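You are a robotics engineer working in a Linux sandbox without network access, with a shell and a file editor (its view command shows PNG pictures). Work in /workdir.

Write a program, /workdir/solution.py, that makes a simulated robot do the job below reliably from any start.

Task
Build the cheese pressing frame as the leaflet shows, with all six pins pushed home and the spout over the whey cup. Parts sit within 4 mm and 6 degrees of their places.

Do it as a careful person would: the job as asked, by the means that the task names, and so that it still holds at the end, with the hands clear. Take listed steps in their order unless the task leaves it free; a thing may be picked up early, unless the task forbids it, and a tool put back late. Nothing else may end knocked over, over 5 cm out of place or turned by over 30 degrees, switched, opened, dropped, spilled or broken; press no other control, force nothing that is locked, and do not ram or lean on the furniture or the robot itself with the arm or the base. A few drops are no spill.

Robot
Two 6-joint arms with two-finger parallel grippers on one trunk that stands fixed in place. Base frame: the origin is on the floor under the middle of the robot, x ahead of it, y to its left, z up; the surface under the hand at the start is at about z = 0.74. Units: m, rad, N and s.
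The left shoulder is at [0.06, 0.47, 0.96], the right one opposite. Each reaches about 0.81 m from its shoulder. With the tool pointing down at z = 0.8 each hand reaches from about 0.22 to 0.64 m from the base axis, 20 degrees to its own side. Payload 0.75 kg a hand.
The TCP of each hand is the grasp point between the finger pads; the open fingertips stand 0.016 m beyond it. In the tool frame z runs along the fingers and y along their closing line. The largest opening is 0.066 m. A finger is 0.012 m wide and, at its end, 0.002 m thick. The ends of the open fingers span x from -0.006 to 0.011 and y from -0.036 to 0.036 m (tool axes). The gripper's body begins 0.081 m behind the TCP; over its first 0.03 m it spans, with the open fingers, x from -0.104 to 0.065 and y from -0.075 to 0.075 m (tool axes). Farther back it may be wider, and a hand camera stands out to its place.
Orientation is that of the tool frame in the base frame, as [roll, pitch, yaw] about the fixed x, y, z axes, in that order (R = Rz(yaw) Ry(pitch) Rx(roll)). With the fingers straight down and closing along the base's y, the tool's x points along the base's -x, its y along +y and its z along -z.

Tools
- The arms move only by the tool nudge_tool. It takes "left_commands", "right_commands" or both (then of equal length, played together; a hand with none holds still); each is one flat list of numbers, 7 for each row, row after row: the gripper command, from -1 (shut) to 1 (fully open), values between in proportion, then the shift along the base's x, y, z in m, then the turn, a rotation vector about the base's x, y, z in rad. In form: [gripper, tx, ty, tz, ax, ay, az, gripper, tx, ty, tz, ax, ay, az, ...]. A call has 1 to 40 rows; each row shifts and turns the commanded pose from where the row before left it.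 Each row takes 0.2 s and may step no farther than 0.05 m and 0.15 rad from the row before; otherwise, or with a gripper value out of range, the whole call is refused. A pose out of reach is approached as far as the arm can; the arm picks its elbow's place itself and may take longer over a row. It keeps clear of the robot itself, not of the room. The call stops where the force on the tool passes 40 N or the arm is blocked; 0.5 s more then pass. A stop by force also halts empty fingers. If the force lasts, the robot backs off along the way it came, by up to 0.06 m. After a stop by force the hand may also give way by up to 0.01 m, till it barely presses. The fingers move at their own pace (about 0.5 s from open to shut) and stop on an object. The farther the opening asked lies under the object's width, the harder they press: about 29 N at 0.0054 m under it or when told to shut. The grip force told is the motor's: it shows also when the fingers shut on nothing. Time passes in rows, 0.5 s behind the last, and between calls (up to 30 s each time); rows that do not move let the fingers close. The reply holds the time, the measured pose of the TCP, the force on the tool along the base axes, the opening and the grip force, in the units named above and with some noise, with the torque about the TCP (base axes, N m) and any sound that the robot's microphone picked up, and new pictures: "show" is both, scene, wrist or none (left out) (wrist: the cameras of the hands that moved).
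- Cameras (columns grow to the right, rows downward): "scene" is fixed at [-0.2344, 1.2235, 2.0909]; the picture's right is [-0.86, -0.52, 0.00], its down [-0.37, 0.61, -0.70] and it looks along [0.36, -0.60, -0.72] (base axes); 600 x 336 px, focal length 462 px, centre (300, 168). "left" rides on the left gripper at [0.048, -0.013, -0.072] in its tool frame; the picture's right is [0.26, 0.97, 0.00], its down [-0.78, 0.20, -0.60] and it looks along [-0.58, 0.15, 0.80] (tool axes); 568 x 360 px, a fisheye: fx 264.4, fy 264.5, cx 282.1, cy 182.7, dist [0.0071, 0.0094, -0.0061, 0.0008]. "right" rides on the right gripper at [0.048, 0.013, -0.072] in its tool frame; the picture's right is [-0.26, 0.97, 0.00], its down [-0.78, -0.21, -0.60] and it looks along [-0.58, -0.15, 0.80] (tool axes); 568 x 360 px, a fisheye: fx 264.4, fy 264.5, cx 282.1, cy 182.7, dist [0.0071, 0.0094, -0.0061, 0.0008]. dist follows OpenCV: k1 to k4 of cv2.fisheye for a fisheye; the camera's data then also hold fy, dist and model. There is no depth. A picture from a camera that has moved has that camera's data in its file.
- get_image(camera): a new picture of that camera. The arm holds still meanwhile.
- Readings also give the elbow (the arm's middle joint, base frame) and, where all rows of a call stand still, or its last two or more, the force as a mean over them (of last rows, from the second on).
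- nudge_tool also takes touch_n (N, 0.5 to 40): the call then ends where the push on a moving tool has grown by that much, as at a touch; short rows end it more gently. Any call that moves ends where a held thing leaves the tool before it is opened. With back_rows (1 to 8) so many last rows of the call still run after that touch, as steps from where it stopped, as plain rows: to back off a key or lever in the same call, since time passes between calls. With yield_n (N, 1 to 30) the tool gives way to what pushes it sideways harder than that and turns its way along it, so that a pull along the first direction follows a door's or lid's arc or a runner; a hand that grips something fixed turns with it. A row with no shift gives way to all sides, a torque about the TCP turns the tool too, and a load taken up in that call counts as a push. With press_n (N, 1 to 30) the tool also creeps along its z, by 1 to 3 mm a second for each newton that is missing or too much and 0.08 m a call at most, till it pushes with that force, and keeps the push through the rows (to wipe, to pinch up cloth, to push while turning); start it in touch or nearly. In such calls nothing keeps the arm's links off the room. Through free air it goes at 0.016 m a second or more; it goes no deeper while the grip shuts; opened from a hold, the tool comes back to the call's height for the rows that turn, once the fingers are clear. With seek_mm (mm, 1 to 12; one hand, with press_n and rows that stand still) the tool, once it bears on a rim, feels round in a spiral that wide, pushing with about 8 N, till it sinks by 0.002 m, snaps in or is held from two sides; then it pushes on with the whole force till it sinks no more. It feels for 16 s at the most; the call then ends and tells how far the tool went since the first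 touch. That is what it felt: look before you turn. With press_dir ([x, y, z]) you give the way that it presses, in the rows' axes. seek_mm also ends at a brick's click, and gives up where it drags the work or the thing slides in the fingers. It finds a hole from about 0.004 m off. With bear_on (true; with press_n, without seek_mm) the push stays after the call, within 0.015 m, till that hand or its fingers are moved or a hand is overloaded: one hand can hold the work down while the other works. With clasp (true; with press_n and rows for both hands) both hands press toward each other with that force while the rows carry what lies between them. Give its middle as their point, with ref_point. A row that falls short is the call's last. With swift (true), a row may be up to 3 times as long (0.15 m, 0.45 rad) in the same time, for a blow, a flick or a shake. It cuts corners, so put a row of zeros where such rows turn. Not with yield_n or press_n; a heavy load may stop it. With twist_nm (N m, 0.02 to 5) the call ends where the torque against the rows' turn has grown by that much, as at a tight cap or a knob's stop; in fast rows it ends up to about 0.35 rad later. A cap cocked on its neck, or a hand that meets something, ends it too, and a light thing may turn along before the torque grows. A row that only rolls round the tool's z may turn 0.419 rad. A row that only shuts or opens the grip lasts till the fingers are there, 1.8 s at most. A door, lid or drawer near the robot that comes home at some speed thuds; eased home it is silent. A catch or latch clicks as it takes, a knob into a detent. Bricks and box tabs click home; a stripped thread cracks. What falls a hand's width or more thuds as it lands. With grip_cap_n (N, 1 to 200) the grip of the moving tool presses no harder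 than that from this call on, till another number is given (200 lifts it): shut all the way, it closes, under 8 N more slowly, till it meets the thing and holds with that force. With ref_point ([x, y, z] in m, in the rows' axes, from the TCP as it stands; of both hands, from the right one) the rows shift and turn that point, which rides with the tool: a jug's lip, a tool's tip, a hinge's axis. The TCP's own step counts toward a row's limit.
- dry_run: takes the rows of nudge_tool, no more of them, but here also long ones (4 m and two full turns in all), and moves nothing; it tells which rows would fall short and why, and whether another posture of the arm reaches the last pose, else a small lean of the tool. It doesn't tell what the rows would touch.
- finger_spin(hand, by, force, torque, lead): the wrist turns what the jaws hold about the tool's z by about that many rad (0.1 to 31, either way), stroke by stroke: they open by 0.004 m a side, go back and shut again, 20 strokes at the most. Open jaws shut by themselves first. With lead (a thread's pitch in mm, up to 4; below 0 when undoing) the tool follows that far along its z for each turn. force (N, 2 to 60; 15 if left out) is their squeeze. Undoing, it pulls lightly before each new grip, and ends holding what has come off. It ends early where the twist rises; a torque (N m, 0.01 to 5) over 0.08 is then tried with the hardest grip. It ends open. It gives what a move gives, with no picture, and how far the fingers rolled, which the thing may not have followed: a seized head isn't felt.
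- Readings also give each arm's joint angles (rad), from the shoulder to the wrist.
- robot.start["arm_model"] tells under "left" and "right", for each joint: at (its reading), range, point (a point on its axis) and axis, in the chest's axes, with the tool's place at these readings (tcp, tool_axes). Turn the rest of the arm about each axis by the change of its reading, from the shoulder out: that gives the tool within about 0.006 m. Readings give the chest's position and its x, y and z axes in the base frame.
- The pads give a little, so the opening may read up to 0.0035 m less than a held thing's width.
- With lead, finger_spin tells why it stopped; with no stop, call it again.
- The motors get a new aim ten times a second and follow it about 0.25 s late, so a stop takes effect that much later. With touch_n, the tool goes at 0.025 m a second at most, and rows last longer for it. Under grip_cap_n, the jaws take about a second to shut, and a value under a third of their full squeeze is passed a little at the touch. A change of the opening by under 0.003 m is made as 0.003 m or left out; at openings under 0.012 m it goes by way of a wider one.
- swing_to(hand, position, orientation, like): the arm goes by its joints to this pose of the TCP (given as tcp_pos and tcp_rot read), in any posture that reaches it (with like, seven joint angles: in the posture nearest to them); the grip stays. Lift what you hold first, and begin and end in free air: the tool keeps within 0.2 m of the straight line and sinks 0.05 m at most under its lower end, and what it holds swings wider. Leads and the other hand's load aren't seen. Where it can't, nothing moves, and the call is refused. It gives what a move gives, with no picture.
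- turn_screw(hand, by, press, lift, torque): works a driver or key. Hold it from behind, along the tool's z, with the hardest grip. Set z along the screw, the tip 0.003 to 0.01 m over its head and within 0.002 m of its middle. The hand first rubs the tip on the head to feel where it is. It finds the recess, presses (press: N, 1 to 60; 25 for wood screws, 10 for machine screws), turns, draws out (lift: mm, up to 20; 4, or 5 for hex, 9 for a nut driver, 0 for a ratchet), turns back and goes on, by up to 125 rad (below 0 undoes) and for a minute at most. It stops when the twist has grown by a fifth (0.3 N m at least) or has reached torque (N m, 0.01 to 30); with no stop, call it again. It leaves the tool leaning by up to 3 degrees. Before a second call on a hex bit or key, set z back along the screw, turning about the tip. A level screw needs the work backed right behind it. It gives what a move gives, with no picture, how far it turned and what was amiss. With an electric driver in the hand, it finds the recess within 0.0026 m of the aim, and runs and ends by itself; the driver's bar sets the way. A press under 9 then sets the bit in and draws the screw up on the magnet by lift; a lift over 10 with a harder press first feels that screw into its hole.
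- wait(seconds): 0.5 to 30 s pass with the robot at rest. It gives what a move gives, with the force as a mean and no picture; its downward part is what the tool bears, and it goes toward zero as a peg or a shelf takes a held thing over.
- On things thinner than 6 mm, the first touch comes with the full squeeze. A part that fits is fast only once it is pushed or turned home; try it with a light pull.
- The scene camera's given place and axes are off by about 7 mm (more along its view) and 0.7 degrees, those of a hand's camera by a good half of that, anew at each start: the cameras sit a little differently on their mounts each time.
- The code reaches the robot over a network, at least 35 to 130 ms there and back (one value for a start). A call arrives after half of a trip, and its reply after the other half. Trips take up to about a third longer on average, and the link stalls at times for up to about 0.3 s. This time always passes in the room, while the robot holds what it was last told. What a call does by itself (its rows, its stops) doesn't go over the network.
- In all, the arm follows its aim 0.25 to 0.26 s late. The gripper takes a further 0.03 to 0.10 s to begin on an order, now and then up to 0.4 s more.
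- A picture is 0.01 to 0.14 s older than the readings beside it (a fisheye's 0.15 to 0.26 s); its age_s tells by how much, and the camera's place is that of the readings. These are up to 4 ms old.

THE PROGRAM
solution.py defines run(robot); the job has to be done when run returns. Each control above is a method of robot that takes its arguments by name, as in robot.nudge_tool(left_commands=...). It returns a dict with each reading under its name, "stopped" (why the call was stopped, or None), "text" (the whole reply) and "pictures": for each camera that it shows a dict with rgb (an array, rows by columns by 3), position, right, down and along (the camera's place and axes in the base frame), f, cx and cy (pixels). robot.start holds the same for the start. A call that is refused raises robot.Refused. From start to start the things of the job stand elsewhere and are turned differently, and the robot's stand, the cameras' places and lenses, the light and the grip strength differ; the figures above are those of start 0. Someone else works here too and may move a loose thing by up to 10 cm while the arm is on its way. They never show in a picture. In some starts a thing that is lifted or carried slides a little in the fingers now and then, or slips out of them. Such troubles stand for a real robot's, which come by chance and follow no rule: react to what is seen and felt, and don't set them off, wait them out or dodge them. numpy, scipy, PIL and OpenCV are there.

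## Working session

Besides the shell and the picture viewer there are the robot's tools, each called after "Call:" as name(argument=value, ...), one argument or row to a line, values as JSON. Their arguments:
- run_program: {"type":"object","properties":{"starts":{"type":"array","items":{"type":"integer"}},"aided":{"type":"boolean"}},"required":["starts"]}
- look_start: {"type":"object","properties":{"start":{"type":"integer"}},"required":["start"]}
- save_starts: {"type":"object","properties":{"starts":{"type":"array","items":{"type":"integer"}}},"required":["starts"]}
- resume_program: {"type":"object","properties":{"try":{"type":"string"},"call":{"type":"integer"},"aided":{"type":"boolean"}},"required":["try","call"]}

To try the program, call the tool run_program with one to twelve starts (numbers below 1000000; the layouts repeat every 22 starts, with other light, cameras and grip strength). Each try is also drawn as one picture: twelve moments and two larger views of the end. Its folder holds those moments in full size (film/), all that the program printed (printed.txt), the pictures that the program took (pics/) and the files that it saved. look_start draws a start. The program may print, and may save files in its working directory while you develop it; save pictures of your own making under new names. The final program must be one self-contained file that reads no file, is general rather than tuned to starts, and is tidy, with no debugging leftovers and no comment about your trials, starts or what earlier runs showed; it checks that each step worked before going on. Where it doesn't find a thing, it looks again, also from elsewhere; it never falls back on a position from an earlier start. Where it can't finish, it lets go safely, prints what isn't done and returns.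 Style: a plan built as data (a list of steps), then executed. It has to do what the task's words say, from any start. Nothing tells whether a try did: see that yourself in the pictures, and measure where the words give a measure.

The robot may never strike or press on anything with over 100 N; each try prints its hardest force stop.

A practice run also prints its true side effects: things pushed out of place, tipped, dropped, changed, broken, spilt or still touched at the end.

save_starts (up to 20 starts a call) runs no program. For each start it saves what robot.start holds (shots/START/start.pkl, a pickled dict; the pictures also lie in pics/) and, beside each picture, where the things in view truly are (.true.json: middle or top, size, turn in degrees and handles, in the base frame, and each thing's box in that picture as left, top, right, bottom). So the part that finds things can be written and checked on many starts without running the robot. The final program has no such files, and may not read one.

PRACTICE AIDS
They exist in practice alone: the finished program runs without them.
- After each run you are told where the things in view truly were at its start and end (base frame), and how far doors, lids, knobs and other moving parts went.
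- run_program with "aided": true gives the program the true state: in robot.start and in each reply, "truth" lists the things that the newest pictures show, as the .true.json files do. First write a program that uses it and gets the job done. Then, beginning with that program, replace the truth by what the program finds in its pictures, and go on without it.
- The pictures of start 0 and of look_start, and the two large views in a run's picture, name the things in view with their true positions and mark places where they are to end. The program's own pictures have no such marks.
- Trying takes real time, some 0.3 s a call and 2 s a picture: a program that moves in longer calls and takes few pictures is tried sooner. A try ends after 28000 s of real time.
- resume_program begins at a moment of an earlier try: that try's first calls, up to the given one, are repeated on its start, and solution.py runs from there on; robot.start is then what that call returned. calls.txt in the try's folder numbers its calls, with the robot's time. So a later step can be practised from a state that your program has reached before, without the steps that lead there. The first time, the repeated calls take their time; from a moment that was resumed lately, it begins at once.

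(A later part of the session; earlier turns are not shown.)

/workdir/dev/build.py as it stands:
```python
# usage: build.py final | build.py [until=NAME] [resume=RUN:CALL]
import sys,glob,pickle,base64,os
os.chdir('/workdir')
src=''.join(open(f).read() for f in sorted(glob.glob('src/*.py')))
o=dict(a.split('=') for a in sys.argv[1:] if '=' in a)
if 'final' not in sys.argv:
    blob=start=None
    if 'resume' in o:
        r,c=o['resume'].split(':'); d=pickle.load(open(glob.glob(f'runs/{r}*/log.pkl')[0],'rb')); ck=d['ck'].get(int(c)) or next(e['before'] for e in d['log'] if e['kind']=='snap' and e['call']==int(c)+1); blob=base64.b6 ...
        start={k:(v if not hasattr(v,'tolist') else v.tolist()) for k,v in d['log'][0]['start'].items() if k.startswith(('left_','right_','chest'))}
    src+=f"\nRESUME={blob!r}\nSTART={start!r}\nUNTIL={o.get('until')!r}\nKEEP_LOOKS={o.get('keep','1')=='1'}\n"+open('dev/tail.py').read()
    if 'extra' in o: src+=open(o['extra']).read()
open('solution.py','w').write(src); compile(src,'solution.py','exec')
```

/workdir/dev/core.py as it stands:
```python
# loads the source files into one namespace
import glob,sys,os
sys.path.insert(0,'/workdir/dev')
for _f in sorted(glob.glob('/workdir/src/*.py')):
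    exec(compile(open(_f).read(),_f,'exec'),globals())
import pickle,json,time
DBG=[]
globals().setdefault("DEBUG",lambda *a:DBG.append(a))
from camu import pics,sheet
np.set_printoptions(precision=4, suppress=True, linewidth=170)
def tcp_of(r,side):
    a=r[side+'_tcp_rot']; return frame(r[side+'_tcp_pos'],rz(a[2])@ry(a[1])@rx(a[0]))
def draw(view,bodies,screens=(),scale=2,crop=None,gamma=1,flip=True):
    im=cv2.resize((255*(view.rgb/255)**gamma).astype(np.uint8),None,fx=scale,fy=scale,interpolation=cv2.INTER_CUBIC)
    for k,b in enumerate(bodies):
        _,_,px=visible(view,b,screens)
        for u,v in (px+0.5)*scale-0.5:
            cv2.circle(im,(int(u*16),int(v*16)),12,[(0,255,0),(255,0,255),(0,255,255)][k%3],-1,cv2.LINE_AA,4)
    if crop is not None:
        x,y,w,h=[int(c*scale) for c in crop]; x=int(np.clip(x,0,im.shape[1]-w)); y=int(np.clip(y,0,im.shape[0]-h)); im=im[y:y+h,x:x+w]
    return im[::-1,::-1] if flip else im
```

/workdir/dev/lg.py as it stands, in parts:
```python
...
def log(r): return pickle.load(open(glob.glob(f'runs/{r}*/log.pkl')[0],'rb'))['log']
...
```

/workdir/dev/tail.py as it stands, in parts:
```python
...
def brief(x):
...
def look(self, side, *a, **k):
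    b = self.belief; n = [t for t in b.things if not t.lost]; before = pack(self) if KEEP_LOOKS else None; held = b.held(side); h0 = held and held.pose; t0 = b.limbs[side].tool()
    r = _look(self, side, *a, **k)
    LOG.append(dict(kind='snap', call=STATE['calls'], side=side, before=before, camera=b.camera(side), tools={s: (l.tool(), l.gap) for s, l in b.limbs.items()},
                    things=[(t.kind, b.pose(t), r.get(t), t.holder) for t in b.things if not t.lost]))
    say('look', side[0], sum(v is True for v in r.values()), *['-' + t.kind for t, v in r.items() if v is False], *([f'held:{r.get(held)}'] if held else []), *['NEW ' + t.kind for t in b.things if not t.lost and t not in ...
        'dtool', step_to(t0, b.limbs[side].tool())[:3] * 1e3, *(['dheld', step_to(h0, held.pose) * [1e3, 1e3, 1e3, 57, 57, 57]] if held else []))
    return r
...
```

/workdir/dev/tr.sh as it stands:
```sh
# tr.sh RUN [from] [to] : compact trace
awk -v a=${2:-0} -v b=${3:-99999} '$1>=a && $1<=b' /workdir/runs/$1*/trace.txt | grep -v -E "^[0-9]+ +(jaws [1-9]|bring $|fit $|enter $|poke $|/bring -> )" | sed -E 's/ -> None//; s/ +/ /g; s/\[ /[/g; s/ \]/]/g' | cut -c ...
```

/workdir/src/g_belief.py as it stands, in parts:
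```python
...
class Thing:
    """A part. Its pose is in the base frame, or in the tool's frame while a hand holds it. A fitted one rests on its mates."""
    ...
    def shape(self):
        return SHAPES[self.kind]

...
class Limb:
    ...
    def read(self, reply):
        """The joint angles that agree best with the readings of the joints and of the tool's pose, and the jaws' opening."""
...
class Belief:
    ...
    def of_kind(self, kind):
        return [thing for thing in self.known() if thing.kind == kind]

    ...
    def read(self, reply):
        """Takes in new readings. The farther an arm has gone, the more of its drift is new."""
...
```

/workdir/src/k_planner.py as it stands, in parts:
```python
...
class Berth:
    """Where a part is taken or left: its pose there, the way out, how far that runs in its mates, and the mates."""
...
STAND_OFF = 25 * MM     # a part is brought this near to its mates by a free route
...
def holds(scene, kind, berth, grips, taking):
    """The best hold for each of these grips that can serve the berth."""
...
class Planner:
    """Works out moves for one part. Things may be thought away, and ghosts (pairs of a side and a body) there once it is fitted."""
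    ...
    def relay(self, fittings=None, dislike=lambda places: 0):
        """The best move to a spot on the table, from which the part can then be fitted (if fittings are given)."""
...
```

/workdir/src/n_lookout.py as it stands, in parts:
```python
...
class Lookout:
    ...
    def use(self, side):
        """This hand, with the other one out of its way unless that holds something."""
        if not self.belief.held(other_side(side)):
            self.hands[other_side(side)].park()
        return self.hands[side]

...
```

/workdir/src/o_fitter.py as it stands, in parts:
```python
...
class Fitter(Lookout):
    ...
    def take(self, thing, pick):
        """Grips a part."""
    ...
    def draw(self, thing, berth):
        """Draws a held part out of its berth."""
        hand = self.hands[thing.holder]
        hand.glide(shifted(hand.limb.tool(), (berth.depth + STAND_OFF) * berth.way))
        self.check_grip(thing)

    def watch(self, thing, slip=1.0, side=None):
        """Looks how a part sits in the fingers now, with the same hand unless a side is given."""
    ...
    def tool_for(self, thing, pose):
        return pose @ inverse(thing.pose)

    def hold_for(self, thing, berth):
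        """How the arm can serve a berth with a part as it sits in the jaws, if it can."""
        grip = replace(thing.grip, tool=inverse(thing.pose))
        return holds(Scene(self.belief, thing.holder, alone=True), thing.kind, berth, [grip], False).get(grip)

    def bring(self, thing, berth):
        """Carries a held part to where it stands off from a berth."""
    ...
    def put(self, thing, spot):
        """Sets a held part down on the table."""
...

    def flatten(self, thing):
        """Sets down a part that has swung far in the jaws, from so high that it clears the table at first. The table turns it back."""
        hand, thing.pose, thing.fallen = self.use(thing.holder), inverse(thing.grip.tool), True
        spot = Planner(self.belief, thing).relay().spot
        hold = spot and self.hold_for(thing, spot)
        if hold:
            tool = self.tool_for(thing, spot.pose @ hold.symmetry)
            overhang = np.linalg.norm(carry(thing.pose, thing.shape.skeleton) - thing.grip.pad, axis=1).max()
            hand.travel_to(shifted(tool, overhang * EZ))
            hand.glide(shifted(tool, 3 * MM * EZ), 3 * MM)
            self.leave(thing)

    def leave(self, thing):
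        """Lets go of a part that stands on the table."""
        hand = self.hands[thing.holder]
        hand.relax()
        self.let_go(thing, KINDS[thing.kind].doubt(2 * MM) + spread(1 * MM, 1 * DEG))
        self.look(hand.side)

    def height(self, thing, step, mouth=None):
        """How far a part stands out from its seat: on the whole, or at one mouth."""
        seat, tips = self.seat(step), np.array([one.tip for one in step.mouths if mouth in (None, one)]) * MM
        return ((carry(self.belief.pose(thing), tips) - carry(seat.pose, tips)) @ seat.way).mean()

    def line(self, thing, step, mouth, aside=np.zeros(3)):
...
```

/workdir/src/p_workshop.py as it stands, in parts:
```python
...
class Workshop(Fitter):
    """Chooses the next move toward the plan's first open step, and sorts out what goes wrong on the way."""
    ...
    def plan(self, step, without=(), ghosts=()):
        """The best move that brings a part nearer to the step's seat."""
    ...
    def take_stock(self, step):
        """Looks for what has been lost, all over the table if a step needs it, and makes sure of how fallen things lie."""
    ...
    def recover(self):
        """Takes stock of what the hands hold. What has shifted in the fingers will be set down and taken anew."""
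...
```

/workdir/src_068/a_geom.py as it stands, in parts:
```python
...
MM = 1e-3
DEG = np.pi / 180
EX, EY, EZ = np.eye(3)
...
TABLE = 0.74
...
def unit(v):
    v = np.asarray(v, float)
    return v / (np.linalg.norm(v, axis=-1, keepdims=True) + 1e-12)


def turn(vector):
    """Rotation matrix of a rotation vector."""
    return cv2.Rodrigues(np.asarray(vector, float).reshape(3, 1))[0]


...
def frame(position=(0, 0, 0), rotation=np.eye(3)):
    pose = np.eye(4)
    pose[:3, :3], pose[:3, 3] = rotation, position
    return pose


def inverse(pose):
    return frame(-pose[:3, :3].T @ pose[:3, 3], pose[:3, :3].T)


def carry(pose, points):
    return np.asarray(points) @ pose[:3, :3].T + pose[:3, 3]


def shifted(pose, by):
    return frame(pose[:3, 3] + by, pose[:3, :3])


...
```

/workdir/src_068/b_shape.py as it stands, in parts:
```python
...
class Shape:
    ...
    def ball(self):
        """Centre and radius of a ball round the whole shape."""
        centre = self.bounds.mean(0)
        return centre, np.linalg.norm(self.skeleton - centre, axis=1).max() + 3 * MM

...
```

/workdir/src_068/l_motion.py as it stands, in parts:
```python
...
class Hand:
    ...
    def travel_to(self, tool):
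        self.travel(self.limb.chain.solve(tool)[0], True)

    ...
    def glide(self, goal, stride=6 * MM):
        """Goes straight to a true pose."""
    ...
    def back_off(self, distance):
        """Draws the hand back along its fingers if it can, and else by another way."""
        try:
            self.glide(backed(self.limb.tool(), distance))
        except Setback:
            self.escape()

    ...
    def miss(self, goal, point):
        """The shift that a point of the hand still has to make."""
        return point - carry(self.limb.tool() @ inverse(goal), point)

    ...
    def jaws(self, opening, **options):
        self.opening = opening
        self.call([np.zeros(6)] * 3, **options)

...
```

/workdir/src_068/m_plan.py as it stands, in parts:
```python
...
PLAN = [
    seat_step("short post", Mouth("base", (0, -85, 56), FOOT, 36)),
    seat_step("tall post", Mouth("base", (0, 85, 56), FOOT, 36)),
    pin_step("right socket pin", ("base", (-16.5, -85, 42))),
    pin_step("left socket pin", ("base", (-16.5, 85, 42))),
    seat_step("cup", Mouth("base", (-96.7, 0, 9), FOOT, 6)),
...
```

```bash
cd /workdir && bash dev/tr.sh 069_start49 54 178 | grep -v "steer\|push" | cut -c1-170
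```

```text
54 ==== STEP short post call 54
54 next_move short post -> move short post 0.0 
55 travel_to err[-1.5 0.4 0.5 -0.2 0.4 0.3]
56 look l 5 -short post held:False dtool [1.3 -0.5 -1.6] dheld [-0. 0. -0. -0. -0. -0.]
56 flatten 
58 travel_to err[-4.2 2.9 -2.9 0.2 0.2 0.5]
59 glide !! Setback('the left arm was stopped: stopped in row 34 (left hand): the force on the tool passed its limit at 40 N (the readings are from after the stop
59 /flatten !! Setback('the left arm was stopped: stopped in row 34 (left hand): the force on the tool passed its limit at 40 N (the readings are from after the stop
59 /bring !! Setback('the left arm was stopped: stopped in row 34 (left hand): the force on the tool passed its limit at 40 N (the readings are from after the stop
59 /fit !! Setback('the left arm was stopped: stopped in row 34 (left hand): the force on the tool passed its limit at 40 N (the readings are from after the stop
59 SETBACK the left arm was stopped: stopped in row 34 (left hand): the force on the tool passed its limit at 40 N (the readings are from after the stop); the commanded p
60 jaws 0.0m 25.3
60 ==== STEP short post call 60
60 next_move short post -> move short post 0.0 
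66 travel_to err[-0.1 -0.4 0.6 0.3 -0.1 -0.1]
67 look l 4 -short post held:False dtool [0.6 -0.5 -0.9] dheld [-0. 0. -0. -0. -0. -0.]
67 flatten 
69 travel_to err[-0.3 0.4 -0.4 0.3 0.2 0.1]
70 glide !! Setback('the left arm was stopped: stopped in row 35 (left hand): the force on the tool passed its limit at 40 N (the readings are from after the stop
70 /flatten !! Setback('the left arm was stopped: stopped in row 35 (left hand): the force on the tool passed its limit at 40 N (the readings are from after the stop
70 /bring !! Setback('the left arm was stopped: stopped in row 35 (left hand): the force on the tool passed its limit at 40 N (the readings are from after the stop
70 /fit !! Setback('the left arm was stopped: stopped in row 35 (left hand): the force on the tool passed its limit at 40 N (the readings are from after the stop
70 SETBACK the left arm was stopped: stopped in row 35 (left hand): the force on the tool passed its limit at 40 N (the readings are from after the stop); the commanded p
71 jaws 0.0m 25.3
71 ==== STEP short post call 71
71 next_move short post -> move short post 0.0 
78 travel_to err[1. 1. 1.3 -0.1 -0.2 0.]
79 look l 4 -short post held:False dtool [0.5 -0.5 -0.7] dheld [-0. 0. -0. -0. -0. -0.]
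79 flatten 
81 travel_to err[0. 1.1 -0.2 -0.1 -0.2 -0.1]
83 glide !! Setback('the left arm was held up')
83 /flatten !! Setback('the left arm was held up')
83 /bring !! Setback('the left arm was held up')
83 /fit !! Setback('the left arm was held up')
83 SETBACK the left arm was held up
84 jaws 0.0m 25.5
84 ==== STEP short post call 84
84 next_move short post -> move short post 0.0 
86 travel_to err[1.1 -0.9 -2. -0. -0.1 -0.1]
87 look l 4 -short post held:False dtool [0.3 -0.7 -0.6] dheld [-0. 0. -0. -0. -0. -0.]
87 flatten 
89 travel_to err[0. -0.3 -0. 0.1 0.1 -0.]
91 glide !! Setback('the left arm was held up')
91 /flatten !! Setback('the left arm was held up')
91 /bring !! Setback('the left arm was held up')
91 /fit !! Setback('the left arm was held up')
91 SETBACK the left arm was held up
92 jaws 0.0m 25.3
92 ==== STEP short post call 92
92 next_move short post -> move short post 0.0 
94 travel_to err[-0.1 0.2 0.8 0. -0.2 0.]
95 look l 4 -short post held:False dtool [0.4 -0.4 -0.4] dheld [-0. 0. -0. -0. -0. -0.]
95 flatten 
97 travel_to err[-0.4 -0.1 0.6 0.3 0.1 -0.]
99 glide !! Setback('the left arm was held up')
99 /flatten !! Setback('the left arm was held up')
99 /bring !! Setback('the left arm was held up')
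99 /fit !! Setback('the left arm was held up')
99 SETBACK the left arm was held up
100 jaws 0.0m 25.3
100 ==== STEP short post call 100
100 next_move short post -> move short post 0.0 
102 travel_to err[0.9 -0.5 0.6 -0.1 -0.2 0.1]
103 look l 4 -short post held:False dtool [0.6 -0.3 -0.4] dheld [-0. 0. -0. -0. -0. 0.]
103 flatten 
105 travel_to err[0.3 -1.1 0.1 -0.2 -0. -0.3]
107 glide !! Setback('the left arm was held up')
107 /flatten !! Setback('the left arm was held up')
107 /bring !! Setback('the left arm was held up')
107 /fit !! Setback('the left arm was held up')
107 SETBACK the left arm was held up
108 jaws 0.0m 25.3
108 ==== STEP short post call 108
108 next_move short post -> move short post 0.0 
110 travel_to err[1. -0.2 0.2 -0.1 -0.1 -0.1]
111 look l 4 -short post held:False dtool [0.1 -0.4 -0.7] dheld [-0. 0. -0. -0. -0. -0.]
111 flatten 
113 travel_to err[0. 0.8 2. 0. -0.3 -0.1]
114 glide err[9.4 0.5 14.5 -0.2 -1.6 0.9]
118 glide !! Setback('the left arm was held up')
118 escape 
119 glide err[-1.1 1.2 -7.4 0.1 0.8 0.]
120 look l 2 -short post dtool [0.6 -0.3 1.]
120 /bring !! Setback('the short post does not sit in the jaws as it should')
120 /fit !! Setback('the short post does not sit in the jaws as it should')
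120 SETBACK the short post does not sit in the jaws as it should
120 ==== STEP short post call 120
120 next_move short post -> move short post 0.2 
120 take short post left c0.0+0.2 w26 gap46 z[0 87 -50] x[0 50 87] at[0 -8 99]
121 travel_to err[-0.2 -0.8 -0.5 -0.6 0.2 0.2]
123 look l 2 -short post dtool [0.2 -0.4 0.5]
123 /take !! Setback('the short post is not where it was')
123 SETBACK the short post is not where it was
123 ==== STEP short post call 123
125 look l 11 NEW short post dtool [-0.3 0.4 0.8]
125 gauge 
127 look l 6 dtool [-0. 1.3 1.]
129 look l 12 dtool [-0.1 0.1 1.]
129 next_move short post -> move short post 0.2 
129 take short post left c0.0+0.2 w26 gap46 z[0 87 -50] x[0 50 87] at[0 -8 99]
131 travel_to err[-0.6 -0.4 -0.5 0.1 -0.1 0.3]
132 look l 4 -short post dtool [-1. 0.2 0.5]
132 /take !! Setback('the short post is not where it was')
132 SETBACK the short post is not where it was
132 ==== STEP short post call 132
134 look l 5 NEW short post dtool [0.1 -0.3 -0.1]
134 gauge 
136 look l 4 dtool [0.2 0.3 0.6]
138 look l 10 dtool [0.6 -0.1 1.6]
138 next_move short post -> move short post 0.2 
138 take short post left c0.0+0.2 w26 gap46 z[0 87 -50] x[0 50 87] at[0 -8 99]
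140 travel_to err[1.6 0.6 -0. 0.3 -0. 0.]
141 look l 5 dtool [-0.8 0.7 -0.1]
143 glide err[-2.6 0.9 -2. -0.2 0.2 0.2]
144 look l 4 dtool [-0.2 -0.3 0.6]
145 glide err[-0. 0.1 0.5 -0.3 0. 0.2]
148 jaws 0.0m 25.3
149 glide err[-1.9 0.4 -2.6 0.1 0.5 -0.1]
150 look l 4 held:True dtool [-0.3 0.1 0.2] dheld [0.2 0.3 -0.3 0.1 0.1 -0.3]
152 travel_to err[-0.8 0.3 -0.2 0. 0. 0.4]
153 look l 7 held:True dtool [0.5 -0.2 -1.6] dheld [0.3 0.2 -0. -0.1 0.2 -0.1]
154 glide err[1.7 -0.3 1.9 -0.1 -0.1 -0.]
155 look l 6 held:True dtool [-0. 0.1 -0.2] dheld [-0.1 -0.1 -0.1 -0. -0.1 0.]
160 slide 28.0m -> 34.8m 
161 look l 5 held:True dtool [0.1 0. -0.3] dheld [-0.5 0.7 -1.5 0.2 -0.9 -0.6]
163 glide err[2.7 0. 2.5 -0.2 -0.3 -0.]
164 look l 6 held:True dtool [-0. -0.1 -0.3] dheld [-0.2 -0.1 -0.3 0.1 -0.1 -0.]
169 slide 28.0m -> 27.8m 
170 look l 6 held:True dtool [0.3 0.1 -0.1] dheld [0.3 0.2 0.4 0. 0.2 -0.1]
172 slide -1.0m -> 0.7m 
174 look l 7 held:True dtool [0.2 0.1 -0.7] dheld [0.2 0.1 0.2 -0.1 0.1 -0.]
176 glide err[0.9 -0.6 3.9 -0.1 0.2 0.1]
177 look l 8 dtool [0.3 -0.1 0.8]
177 review -> True off[-0.3 0.1 0.5] rot[0.1 -0.3 -0.1] h0.5
177 ==== STEP tall post call 177
177 next_move tall post -> move tall post 0.0 
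177 take tall post left c0.0+0.0 w26 gap46 z[0 87 -50] x[0 50 87] at[0 -8 86]
```

View /workdir/runs/069_start49/film.png

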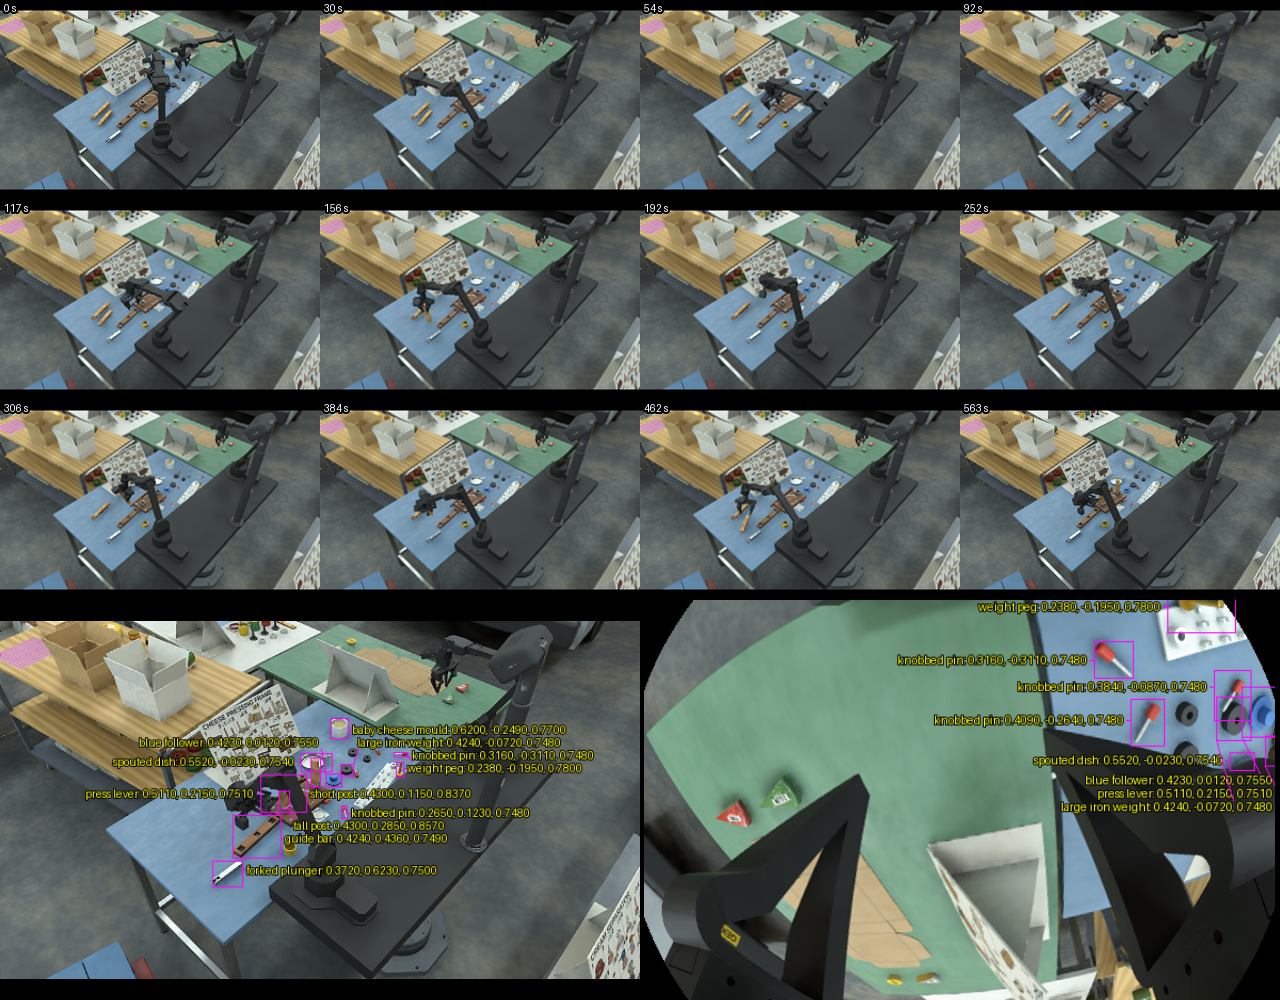

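```bash
cd /workdir && python dev/lg.py 069_start49 56 67 79 103 120 125 raw c=3 s=0.75 && python - <<'EOF'
import sys; sys.path.insert(0,'/workdir/dev')
from lg import *
L=log('069_start49')
for e in L:
    if e['kind']=='nudge_tool' and e['call'] in (58,59,69,70,81,82,83,89,90,91,113,114,115,116,117,118):
        r=e['r']; T=tcp_of(r,'left'); print(e['call'],np.round(T[:3,3],3),'z',np.round(T[:3,2],2),'x',np.round(T[:3,0],2),r['left_wrist_force'],r['left_moment'],r['left_finger_gap'])
EOF
```

```text
58 [0.484 0.668 0.852] z [-0.3   0.34 -0.89] x [ 0.55 -0.71 -0.45] [-7.5, -2.1, -0.4] [-0.06, -0.19, 0.01] 0.0251
59 [0.494 0.678 0.794] z [-0.28  0.38 -0.88] x [ 0.53 -0.71 -0.47] [0.3, 1.1, 2.1] [0.12, -0.02, -0.05] 0.0255
69 [0.529 0.548 0.866] z [ 0.04 -0.54 -0.84] x [ 0.    0.84 -0.54] [-7.3, -2.7, -0.4] [0.01, -0.14, 0.1] 0.0253
70 [0.539 0.55  0.799] z [ 0.09 -0.55 -0.83] x [-0.01  0.83 -0.55] [1.1, 0.0, -3.3] [0.05, -0.12, 0.11] 0.0255
81 [0.566 0.383 0.867] z [ 0.22 -0.51 -0.83] x [-0.32  0.77 -0.55] [-4.6, 0.2, 0.8] [-0.06, 0.13, -0.06] 0.0253
82 [0.58  0.38  0.797] z [ 0.27 -0.51 -0.82] x [-0.33  0.75 -0.57] [-11.7, 0.8, 28.1] [-0.15, 0.42, -0.18] 0.0255
83 [0.581 0.38  0.797] z [ 0.27 -0.51 -0.82] x [-0.33  0.75 -0.57] [1.1, 0.9, -0.1] [-0.14, 0.12, -0.04] 0.0255
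89 [0.522 0.462 0.856] z [ 0.01  0.45 -0.89] x [-0.03 -0.89 -0.45] [-6.5, 1.8, 0.0] [-0.01, 0.1, 0.04] 0.0255
90 [0.531 0.465 0.78 ] z [ 0.03  0.47 -0.88] x [-0.03 -0.88 -0.47] [-7.7, -0.4, 23.5] [0.31, 0.39, 0.04] 0.0255
91 [0.53  0.464 0.78 ] z [ 0.03  0.47 -0.88] x [-0.03 -0.88 -0.47] [-3.6, 1.1, -1.2] [0.01, -0.11, -0.11] 0.0253
113 [0.482 0.599 0.869] z [ 0.33 -0.44 -0.84] x [-0.48  0.69 -0.55] [3.1, 1.1, -3.8] [-0.06, -0.02, 0.03] 0.0253
114 [0.492 0.601 0.783] z [ 0.36 -0.42 -0.83] x [-0.49  0.68 -0.55] [-6.4, -1.8, 24.4] [-0.32, 0.21, -0.17] 0.0253
115 [0.492 0.601 0.783] z [ 0.36 -0.42 -0.84] x [-0.49  0.68 -0.55] [-1.3, 0.0, 18.6] [-0.31, 0.1, -0.03] 0.0253
116 [0.492 0.601 0.784] z [ 0.36 -0.42 -0.83] x [-0.48  0.68 -0.55] [0.3, -0.5, -0.3] [0.1, 0.01, -0.01] 0.0334
117 [0.465 0.623 0.82 ] z [ 0.33 -0.43 -0.84] x [-0.48  0.69 -0.54] [0.5, 0.2, -4.1] [0.09, -0.09, 0.12] 0.0334
118 [0.458 0.622 0.81 ] z [ 0.31 -0.42 -0.85] x [-0.48  0.71 -0.52] [1.2, 0.0, 1.7] [-0.17, 0.0, -0.04] 0.0334
```

View /workdir/v/a.png

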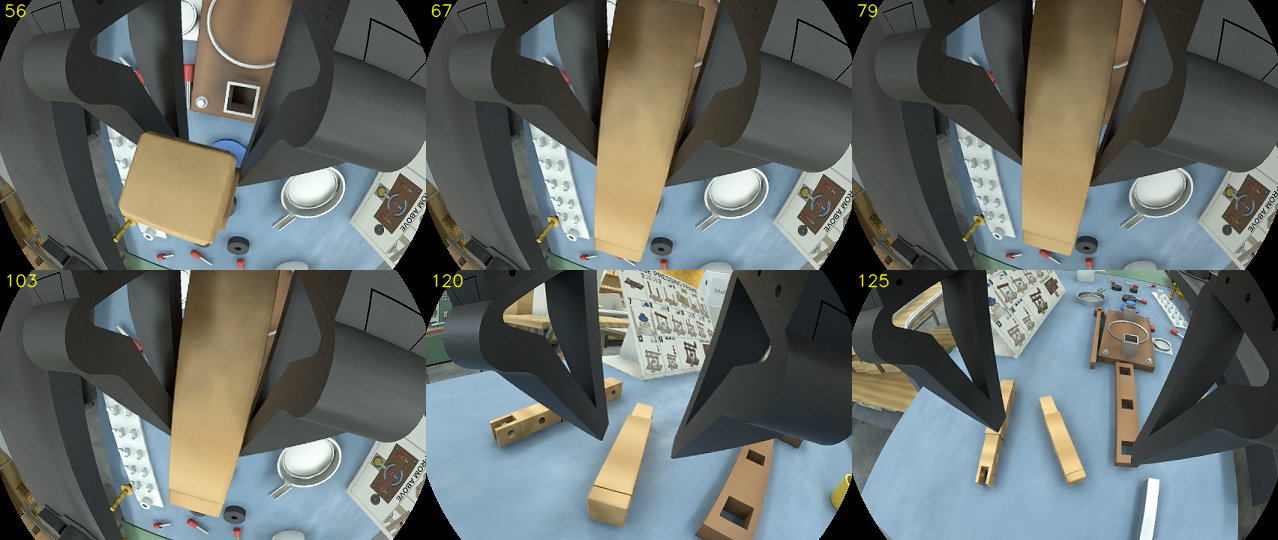

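```bash
cd /workdir && python dev/lg.py 069_start49 125 127 129 132 134 141 c=3 s=0.75 && python - <<'EOF'
import sys; sys.path.insert(0,'/workdir/dev')
from lg import *
L=log('069_start49')
for s in L:
    if s['kind']=='snap' and 119<s['call']<145:
        for k,p,r,h in s['things']:
            if k=='short post': print(s['call'],r,np.round(p[:3,3]*1e3),np.round(p[:3,2],2),np.round(p[2,:3],2))
EOF
sed -n 26,32p src/a_geom.py
```

```text
120 False [538. 511. 773.] [-0.56  0.83 -0.02] [ 0.02 -1.   -0.02]
123 False [538. 511. 773.] [-0.56  0.83 -0.02] [ 0.02 -1.   -0.02]
125 None [476. 591. 754.] [ 0.56 -0.83 -0.  ] [-0.1   0.99 -0.  ]
127 True [477. 591. 753.] [ 0.57 -0.82 -0.01] [ 0.    1.   -0.01]
129 True [477. 591. 753.] [ 0.56 -0.83 -0.  ] [-0.  1. -0.]
132 False [477. 591. 753.] [ 0.56 -0.83  0.  ] [-0.  1.  0.]
134 None [456. 660. 753.] [ 0.57 -0.82  0.02] [-0.    1.    0.02]
136 True [456. 661. 752.] [ 0.57 -0.82  0.01] [0.   1.   0.01]
138 True [456. 661. 753.] [ 0.57 -0.82 -0.  ] [-0.  1. -0.]
141 True [456. 661. 753.] [ 0.57 -0.82 -0.  ] [-0.  1. -0.]
144 True [456. 661. 753.] [ 0.57 -0.82 -0.  ] [-0.  1. -0.]
# ---------------------------------------------------------------- frames

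def unit(v):
    v = np.asarray(v, float)
    return v / (np.linalg.norm(v, axis=-1, keepdims=True) + 1e-12)
```

View /workdir/v/a.png

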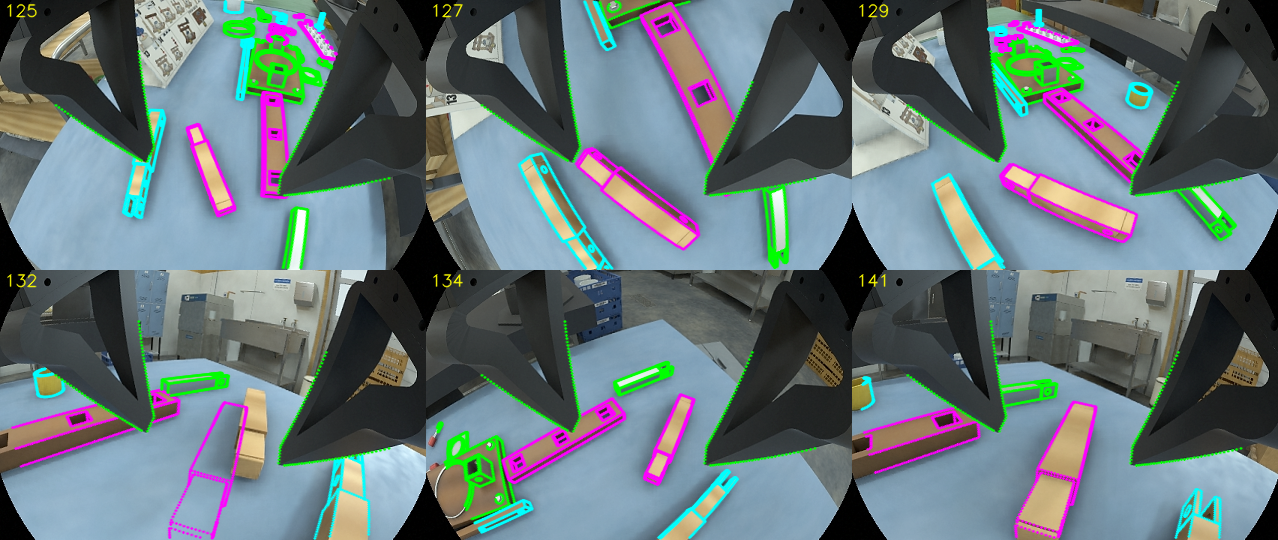

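```bash
cd /workdir && python - <<'EOF'
s=open('/workdir/src/o_fitter.py').read()
a=s.index('    def flatten(self'); b=s.index('    def leave(self')
s=s[:a]+'''    def flatten(self, thing):
        """Sets down a part that has swung far in the jaws. The hand comes down in an arc round its heavy end, which the table holds."""
        hand, thing.pose, thing.grip = self.use(thing.holder), inverse(thing.grip.tool), replace(thing.grip, makeshift=True)
        spot = Planner(self.belief, thing).relay().spot
        hold = spot and self.hold_for(thing, spot)
        if not hold:
            return
        pose = spot.pose @ hold.symmetry
        tool = self.tool_for(thing, pose)
        pad = carry(tool, thing.grip.pad)
        way = unit((carry(pose, thing.shape.ball[0]) - pad) * (1, 1, 0))
        length = ((carry(pose, thing.shape.skeleton) - pad) @ way).max()
        arc = [shifted(tool, length * (1 - np.cos(angle)) * way + max(TABLE + length * np.sin(angle) - pad[2], 2 * MM) * EZ)
               for angle in np.linspace(90, 0, 16) * DEG]
        hand.travel_to(shifted(arc[0], STAND_OFF * EZ))
        with contextlib.suppress(Setback):
            for goal in arc:
                hand.glide(goal, 3 * MM)
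                if hand.miss(goal, pad)[2] < -9 * MM:
                    break
        thing.lost = thing.fallen = True
        self.leave(thing)

'''+s[b:]
open('/workdir/src/o_fitter.py','w').write(s)
EOF
sed -i 's/if hand.miss(goal, pad)\[2\] < -9 \* MM:/if hand.miss(goal, carry(goal, thing.grip.pad))[2] < -9 * MM:/' src/o_fitter.py
python dev/build.py until="short post" resume=068_start49:54
```

```text
(no output)
```

Call:
resume_program(
  try="068_start49",
  call=54,
)

```text
start 49: the program ran to its end; ended at 293 s after 77 calls; force stops 0; side effects: none; picture: runs/070_start49/film.png
truly, at the start (base frame, m): tall post middle [0.629, 0.537, 0.753], turned 102.0 degrees; short post middle [0.546, 0.56, 0.753], turned 106.0 degrees; spouted dish middle [0.552, -0.023, 0.754], turned -25.0 degrees; baby cheese mould middle [0.62, -0.249, 0.77], turned 156.0 degrees; blue follower middle [0.423, 0.012, 0.755], turned -84.0 degrees; guide bar middle [0.424, 0.436, 0.749], turned -84.0 degrees; forked plunger middle [0.372, 0.623, 0.75], turned -91.0 degrees; press lever middle [0.511, 0.214, 0.751], turned -86.0 degrees; weight peg middle [0.238, -0.195, 0.78], turned -122.0 degrees; knobbed pin middle [0.265, 0.123, 0.748], turned 52.0 degrees; knobbed pin middle [0.409, -0.264, 0.748], turned -124.0 degrees; knobbed pin middle [0.316, -0.311, 0.748], turned -45.0 degrees; knobbed pin middle [0.357, 0.108, 0.748], turned -176.0 degrees; knobbed pin middle [0.502, -0.263, 0.748], turned -162.0 degrees; knobbed pin middle [0.384, -0.087, 0.748], turned -130.0 degrees; large iron weight middle [0.424, -0.072, 0.748], turned -85.0 degrees
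truly, at the end (base frame, m): tall post middle [0.629, 0.537, 0.753], turned 102.0 degrees; short post middle [0.43, 0.115, 0.837], turned 90.0 degrees; spouted dish middle [0.552, -0.023, 0.754], turned -25.0 degrees; baby cheese mould middle [0.62, -0.249, 0.77], turned 156.0 degrees; blue follower middle [0.423, 0.012, 0.755], turned -84.0 degrees; guide bar middle [0.424, 0.436, 0.749], turned -84.0 degrees; forked plunger middle [0.372, 0.623, 0.75], turned -91.0 degrees; press lever middle [0.511, 0.214, 0.751], turned -86.0 degrees; weight peg middle [0.238, -0.195, 0.78], turned -122.0 degrees; knobbed pin middle [0.265, 0.123, 0.748], turned 52.0 degrees; knobbed pin middle [0.409, -0.264, 0.748], turned -124.0 degrees; knobbed pin middle [0.316, -0.311, 0.748], turned -45.0 degrees; knobbed pin middle [0.502, -0.263, 0.748], turned -162.0 degrees; knobbed pin middle [0.384, -0.087, 0.748], turned -130.0 degrees; large iron weight middle [0.424, -0.072, 0.748], turned -85.0 degrees; middling iron weight middle [0.477, -0.179, 0.748], turned 150.0 degrees
short post: the short post does not sit in the jaws as it should
short post: the short post is not where it was
calls 131 pics 19 real 151 s, in calls 138 s; shortpost@54 shortpost@78 shortpost@88
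```

```bash
cd /workdir && bash dev/tr.sh 070_start49 54 100 | grep -v "steer\|push" | cut -c1-150; python - <<'EOF'
import sys; sys.path.insert(0,'/workdir/dev')
from lg import *
L=log('070_start49')
print([(e['call'],round(e['r']['left_tcp_pos'][2],3),e['r']['left_wrist_force'][2]) for e in L if e['kind']=='nudge_tool' and 58<=e['call']<=77])
EOF
python dev/build.py until="short post" resume=068_start49:78
```

```text
54 ==== STEP short post call 54
54 next_move short post -> move short post 0.0 
55 travel_to err[-1.4 0.1 1. -0.2 0.4 0.3]
56 look l 5 -short post held:False dtool [1.1 -0.4 -1.8] dheld [-0. 0. -0. -0. -0. -0.]
56 flatten 
58 travel_to err[-1.6 -1.4 0.1 -0.3 -0.3 -0.1]
59 glide err[-0.9 0.4 -1.4 0.3 -0.2 -0.2]
60 glide err[0.8 -1.7 1.6 0.1 0.3 -0.3]
61 glide err[-0.3 -0.2 -0. -0.3 -0.2 0.]
62 glide err[0.9 1.3 1.5 -0. 0.1 0.1]
63 glide err[0.3 -1.1 0. 0. -0.3 0.2]
64 glide err[-1.8 -1.2 -1.3 -0.1 0.1 0.3]
65 glide err[-2.1 1.7 -3.2 -0.4 0.6 -0.3]
66 glide err[3.8 -0.7 3.3 0.4 -0.6 0.1]
67 glide err[-0.4 0.6 1.2 0. -0. 0.3]
68 glide err[0.2 0.1 -0.4 -0. -0.2 0.2]
69 glide err[-0.8 -0.5 -1.5 -0.2 0.4 -0.1]
70 glide err[-0.1 -2.1 1.6 -0.2 -0.2 -0.4]
71 glide err[-1.2 0.7 -1. -0.1 0.1 -0.6]
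72 glide err[4.4 -0.2 6.9 -0. -0.6 0.9]
74 glide !! Setback('the left arm was held up')
77 glide err[-1.5 0.8 -7. 0.4 0.2 -0.4]
78 look l 3 dtool [-0.3 0.2 0.9]
78 /bring !! Setback('the short post does not sit in the jaws as it should')
78 /fit !! Setback('the short post does not sit in the jaws as it should')
78 SETBACK the short post does not sit in the jaws as it should
78 ==== STEP short post call 78
81 look l 11 NEW short post dtool [-0.2 0.5 0.6]
81 gauge 
83 look l 6 dtool [0.6 1. 0.]
85 look l 13 dtool [-0.1 -0.1 0.3]
85 next_move short post -> move short post 0.2 
85 take short post left c0.0+0.2 w26 gap46 z[0 87 -50] x[0 50 87] at[0 -8 99]
87 travel_to err[0.7 -1.8 -0.5 0.1 -0.1 0.1]
88 look l 4 -short post -mould dtool [-0. 0.5 0.7]
88 /take !! Setback('the short post is not where it was')
88 SETBACK the short post is not where it was
88 ==== STEP short post call 88
90 look l 11 dtool [0. -0.2 0.2]
92 look l 5 dtool [-0. 0.1 -0.4]
94 look l 6 NEW short post dtool [-0.1 -0.3 0.1]
94 gauge 
96 look l 5 dtool [0.1 0.1 0.7]
98 look l 12 dtool [0.3 -0.3 0.6]
98 next_move short post -> move short post 0.2 
98 take short post left c0.0+0.2 w26 gap46 z[0 87 -50] x[0 50 87] at[0 -8 99]
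100 travel_to err[0.5 -1. 0. -0.1 -0.1 -0.1]
[(58, 0.878, -0.7), (59, 0.851, 1.5), (60, 0.854, -3.6), (61, 0.85, -3.0), (62, 0.849, -3.5), (63, 0.844, -2.9), (64, 0.838, 3.6), (65, 0.83, 2.0), (66, 0.83, -4.6), (67, 0.821, 2.9), (68, 0.811, 4.8), (69, 0.801, 3.0), (70, 0.795, 3.0), (71, 0.782, 2.8), (72, 0.78, 13.9), (73, 0.78, 24.6), (74, 0.78, 4.3), (75, 0.78, 5.5), (76, 0.78, 0.7), (77, 0.825, -3.7)]
```

Call:
resume_program(
  try="068_start49",
  call=78,
)

```text
start 49: the program ran to its end; ended at 337 s after 72 calls; force stops 0; side effects: none; picture: runs/071_start49/film.png
truly, at the start (base frame, m): tall post middle [0.629, 0.537, 0.753], turned 102.0 degrees; short post middle [0.546, 0.56, 0.753], turned 106.0 degrees; spouted dish middle [0.552, -0.023, 0.754], turned -25.0 degrees; baby cheese mould middle [0.62, -0.249, 0.77], turned 156.0 degrees; blue follower middle [0.423, 0.012, 0.755], turned -84.0 degrees; guide bar middle [0.424, 0.436, 0.749], turned -84.0 degrees; forked plunger middle [0.372, 0.623, 0.75], turned -91.0 degrees; press lever middle [0.511, 0.214, 0.751], turned -86.0 degrees; weight peg middle [0.238, -0.195, 0.78], turned -122.0 degrees; knobbed pin middle [0.265, 0.123, 0.748], turned 52.0 degrees; knobbed pin middle [0.409, -0.264, 0.748], turned -124.0 degrees; knobbed pin middle [0.316, -0.311, 0.748], turned -45.0 degrees; knobbed pin middle [0.357, 0.108, 0.748], turned -176.0 degrees; knobbed pin middle [0.502, -0.263, 0.748], turned -162.0 degrees; knobbed pin middle [0.384, -0.087, 0.748], turned -130.0 degrees; large iron weight middle [0.424, -0.072, 0.748], turned -85.0 degrees
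truly, at the end (base frame, m): tall post middle [0.629, 0.537, 0.753], turned 102.0 degrees; short post middle [0.43, 0.115, 0.838], turned -90.0 degrees; spouted dish middle [0.552, -0.023, 0.754], turned -25.0 degrees; baby cheese mould middle [0.62, -0.249, 0.77], turned 156.0 degrees; blue follower middle [0.421, -0.009, 0.755], turned -79.0 degrees; guide bar middle [0.424, 0.436, 0.749], turned -84.0 degrees; forked plunger middle [0.372, 0.623, 0.75], turned -91.0 degrees; press lever middle [0.511, 0.214, 0.751], turned -86.0 degrees; weight peg middle [0.238, -0.195, 0.78], turned -122.0 degrees; knobbed pin middle [0.265, 0.123, 0.748], turned 52.0 degrees; knobbed pin middle [0.409, -0.264, 0.748], turned -124.0 degrees; knobbed pin middle [0.316, -0.311, 0.748], turned -45.0 degrees; knobbed pin middle [0.357, 0.108, 0.748], turned -176.0 degrees; knobbed pin middle [0.502, -0.263, 0.748], turned -162.0 degrees; knobbed pin middle [0.384, -0.087, 0.748], turned -130.0 degrees; large iron weight middle [0.424, -0.072, 0.748], turned -85.0 degrees
short post: the jaws have not caught the short post
short post: the jaws have not caught the short post
calls 150 pics 19 real 128 s, in calls 112 s; shortpost@78 shortpost@91 shortpost@117
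```

```bash
cd /workdir && python - <<'EOF'
import sys; sys.path.insert(0,'/workdir/dev')
from lg import *
L=log('070_start49')
for e in L:
    if e['kind']=='nudge_tool' and e['call'] in (59,74): T=tcp_of(e['r'],'left'); print(e['call'],np.round(T[:3,3],3),np.round(T[:3,2],2))
for s in L:
    if s['kind']=='snap' and 77<s['call']<100:
        for k,p,r,h in s['things']:
            if k=='short post': print(s['call'],r,np.round(p[:3,3]*1e3),np.round(p[:3,2],2),np.round(p[2,:3],2))
EOF
bash dev/tr.sh 071_start49 100 150 | grep -v "steer\|push" | cut -c1-150; python dev/lg.py 068_start49 46 52 55 68 raw c=2 s=1
```

```text
59 [0.591 0.386 0.851] [ 0.22 -0.5  -0.84]
74 [0.563 0.478 0.78 ] [ 0.25 -0.49 -0.83]
81 None [591. 375. 752.] [-0.37  0.93  0.02] [-0.    1.    0.02]
83 True [592. 375. 752.] [-0.38  0.93  0.  ] [-0.  1.  0.]
85 True [591. 375. 753.] [-0.37  0.93 -0.  ] [ 0.  1. -0.]
88 False [591. 375. 753.] [-0.37  0.93  0.  ] [0. 1. 0.]
94 None [571. 445. 754.] [-0.37  0.93 -0.01] [-0.02  1.   -0.01]
96 True [570. 445. 753.] [-0.37  0.93  0.  ] [-0.  1.  0.]
98 True [570. 445. 753.] [-0.37  0.93  0.  ] [0. 1. 0.]
102 travel_to err[0.4 0.4 -1.3 0.2 0.1 -0.3]
103 look l 8 -short post dtool [0.5 0.1 0.]
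105 glide err[-0.1 -1. -0.8 -0.3 0. 0.3]
106 look l 6 -short post dtool [0.6 -0.1 -0.2]
107 glide err[-0.1 -0.6 1. -0.3 -0.1 -0.2]
110 jaws 0.0m 0.0
112 glide err[1.5 0.9 1.7 -0. -0. 0.3]
112 find_anew 
115 look l 9 dtool [-0.2 -0.3 -0.3]
117 look l 9 NEW short post dtool [-0.1 0. -0.4]
117 /find_anew -> True 
117 /take !! Setback('the jaws have not caught the short post')
117 SETBACK the jaws have not caught the short post
117 ==== STEP short post call 117
117 gauge 
119 look l 11 dtool [0.4 0.4 -1.9]
121 look l 9 dtool [-0.4 0.1 -0.9]
121 next_move short post -> move short post 0.7 
121 take short post left c0.3+0.4 w26 gap46 z[80 0 -60] x[60 0 80] at[-7 0 100]
123 travel_to err[0.3 -0.6 0.2 -0.1 -0.2 -0.5]
124 look l 14 dtool [0.1 0.8 -1.4]
126 glide err[0.8 -0.8 -0.5 0.1 -0.1 0.3]
127 look l 12 dtool [0.3 0.2 -0.4]
128 glide err[0.9 0.3 0.1 -0.4 0. -0.1]
131 jaws 0.0m 25.1
132 glide err[-0.3 0.9 0.1 0.1 0.2 -0.3]
133 look l 10 held:True dtool [-0.3 -0.1 -0.6] dheld [-1.2 0.1 -0.7 0.2 -0.1 -0.3]
135 travel_to err[0.2 -1.3 -1.7 -0.1 -0. -0.3]
136 look l 9 held:True dtool [0.6 0.7 -0.5] dheld [0.1 0. -0.1 0. -0. -0.1]
137 glide err[0.9 0.4 -0.1 -0.2 0.2 0.2]
138 look l 9 held:True dtool [-0.1 -0. 0.1] dheld [0. 0. -0. -0. -0. -0.]
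142 slide 28.0m -> 26.5m 
143 look l 8 held:True dtool [0.2 0.2 -0.1] dheld [-0.4 -0.4 -0.4 0.1 -0.3 0.1]
145 slide -1.0m -> -0.6m 
147 look l 8 held:True dtool [0.3 0.2 -0.1] dheld [-0.6 -0.2 -0.9 0.1 -0.6 0.1]
149 glide err[-0.9 -0.2 2.3 -0.3 -0.5 -0.3]
150 look l 10 dtool [-0.5 0.2 -0.8]
150 review -> True off[0.9 -0.1 -2.1] rot[0.3 0.6 -0.4] h-2.1
```

View /workdir/v/a.png

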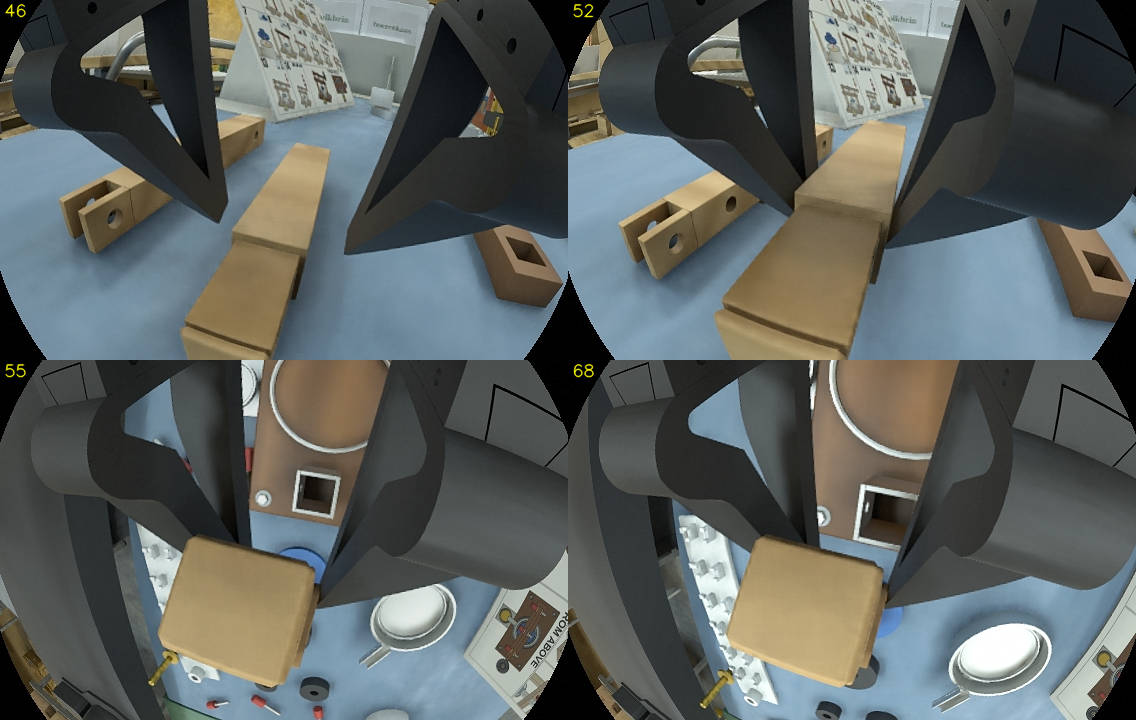

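```bash
cd /workdir
cat > dev/x63.py <<'EOF'
def work(self):
    b = self.belief; step = next(s for s in PLAN if s.name == 'peg'); peg = b.of_kind('peg')[0]
    for name in ('base',): pass
    for rep in range(3):
        try:
            pl = Planner(b, peg); move = pl.relay(); self.take(peg, move.pick); hand = self.hands[peg.holder]
            self.draw(peg, Berth(b.pose(peg))); self.watch(peg); self.bring(peg, move.spot)
            tool = hand.limb.tool(); hand.glide(frame(tool[:3, 3] + 0.01 * EZ, turn(tool[:3, 1] * 0.2) @ tool[:3, :3]))
            hand.jaws(0.03); self.recover(); hand.back_off(0.05)
            for k in range(6):
                try:
                    carried = peg.holder
                    if not carried: self.take_stock(step)
                    print(rep, k, 'peg', peg.lost, b.pose(peg)[:3, 3] * 1e3, b.pose(peg)[:3, 2] * 100)
                    if peg.pose[2, 2] > 0.9 and not carried: break
                    move = self.plan(step); print(brief(move), move.pick and brief(move.pick))
                    if not move.spot: move = Planner(b, peg).relay(); print(' relay instead', brief(move), move.pick and brief(move.pick))
                    if not carried: self.take(peg, move.pick); self.draw(peg, Berth(b.pose(peg))); self.watch(peg)
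                    self.put(peg, move.spot)
                except Setback as e: print('SETBACK', e); self.recover()
        except Setback as e: print('outer', e); self.recover()
    raise Until
Workshop.work = work
EOF
python dev/build.py resume=068_start49:39 extra=dev/x63.py
```

```text
(no output)
```

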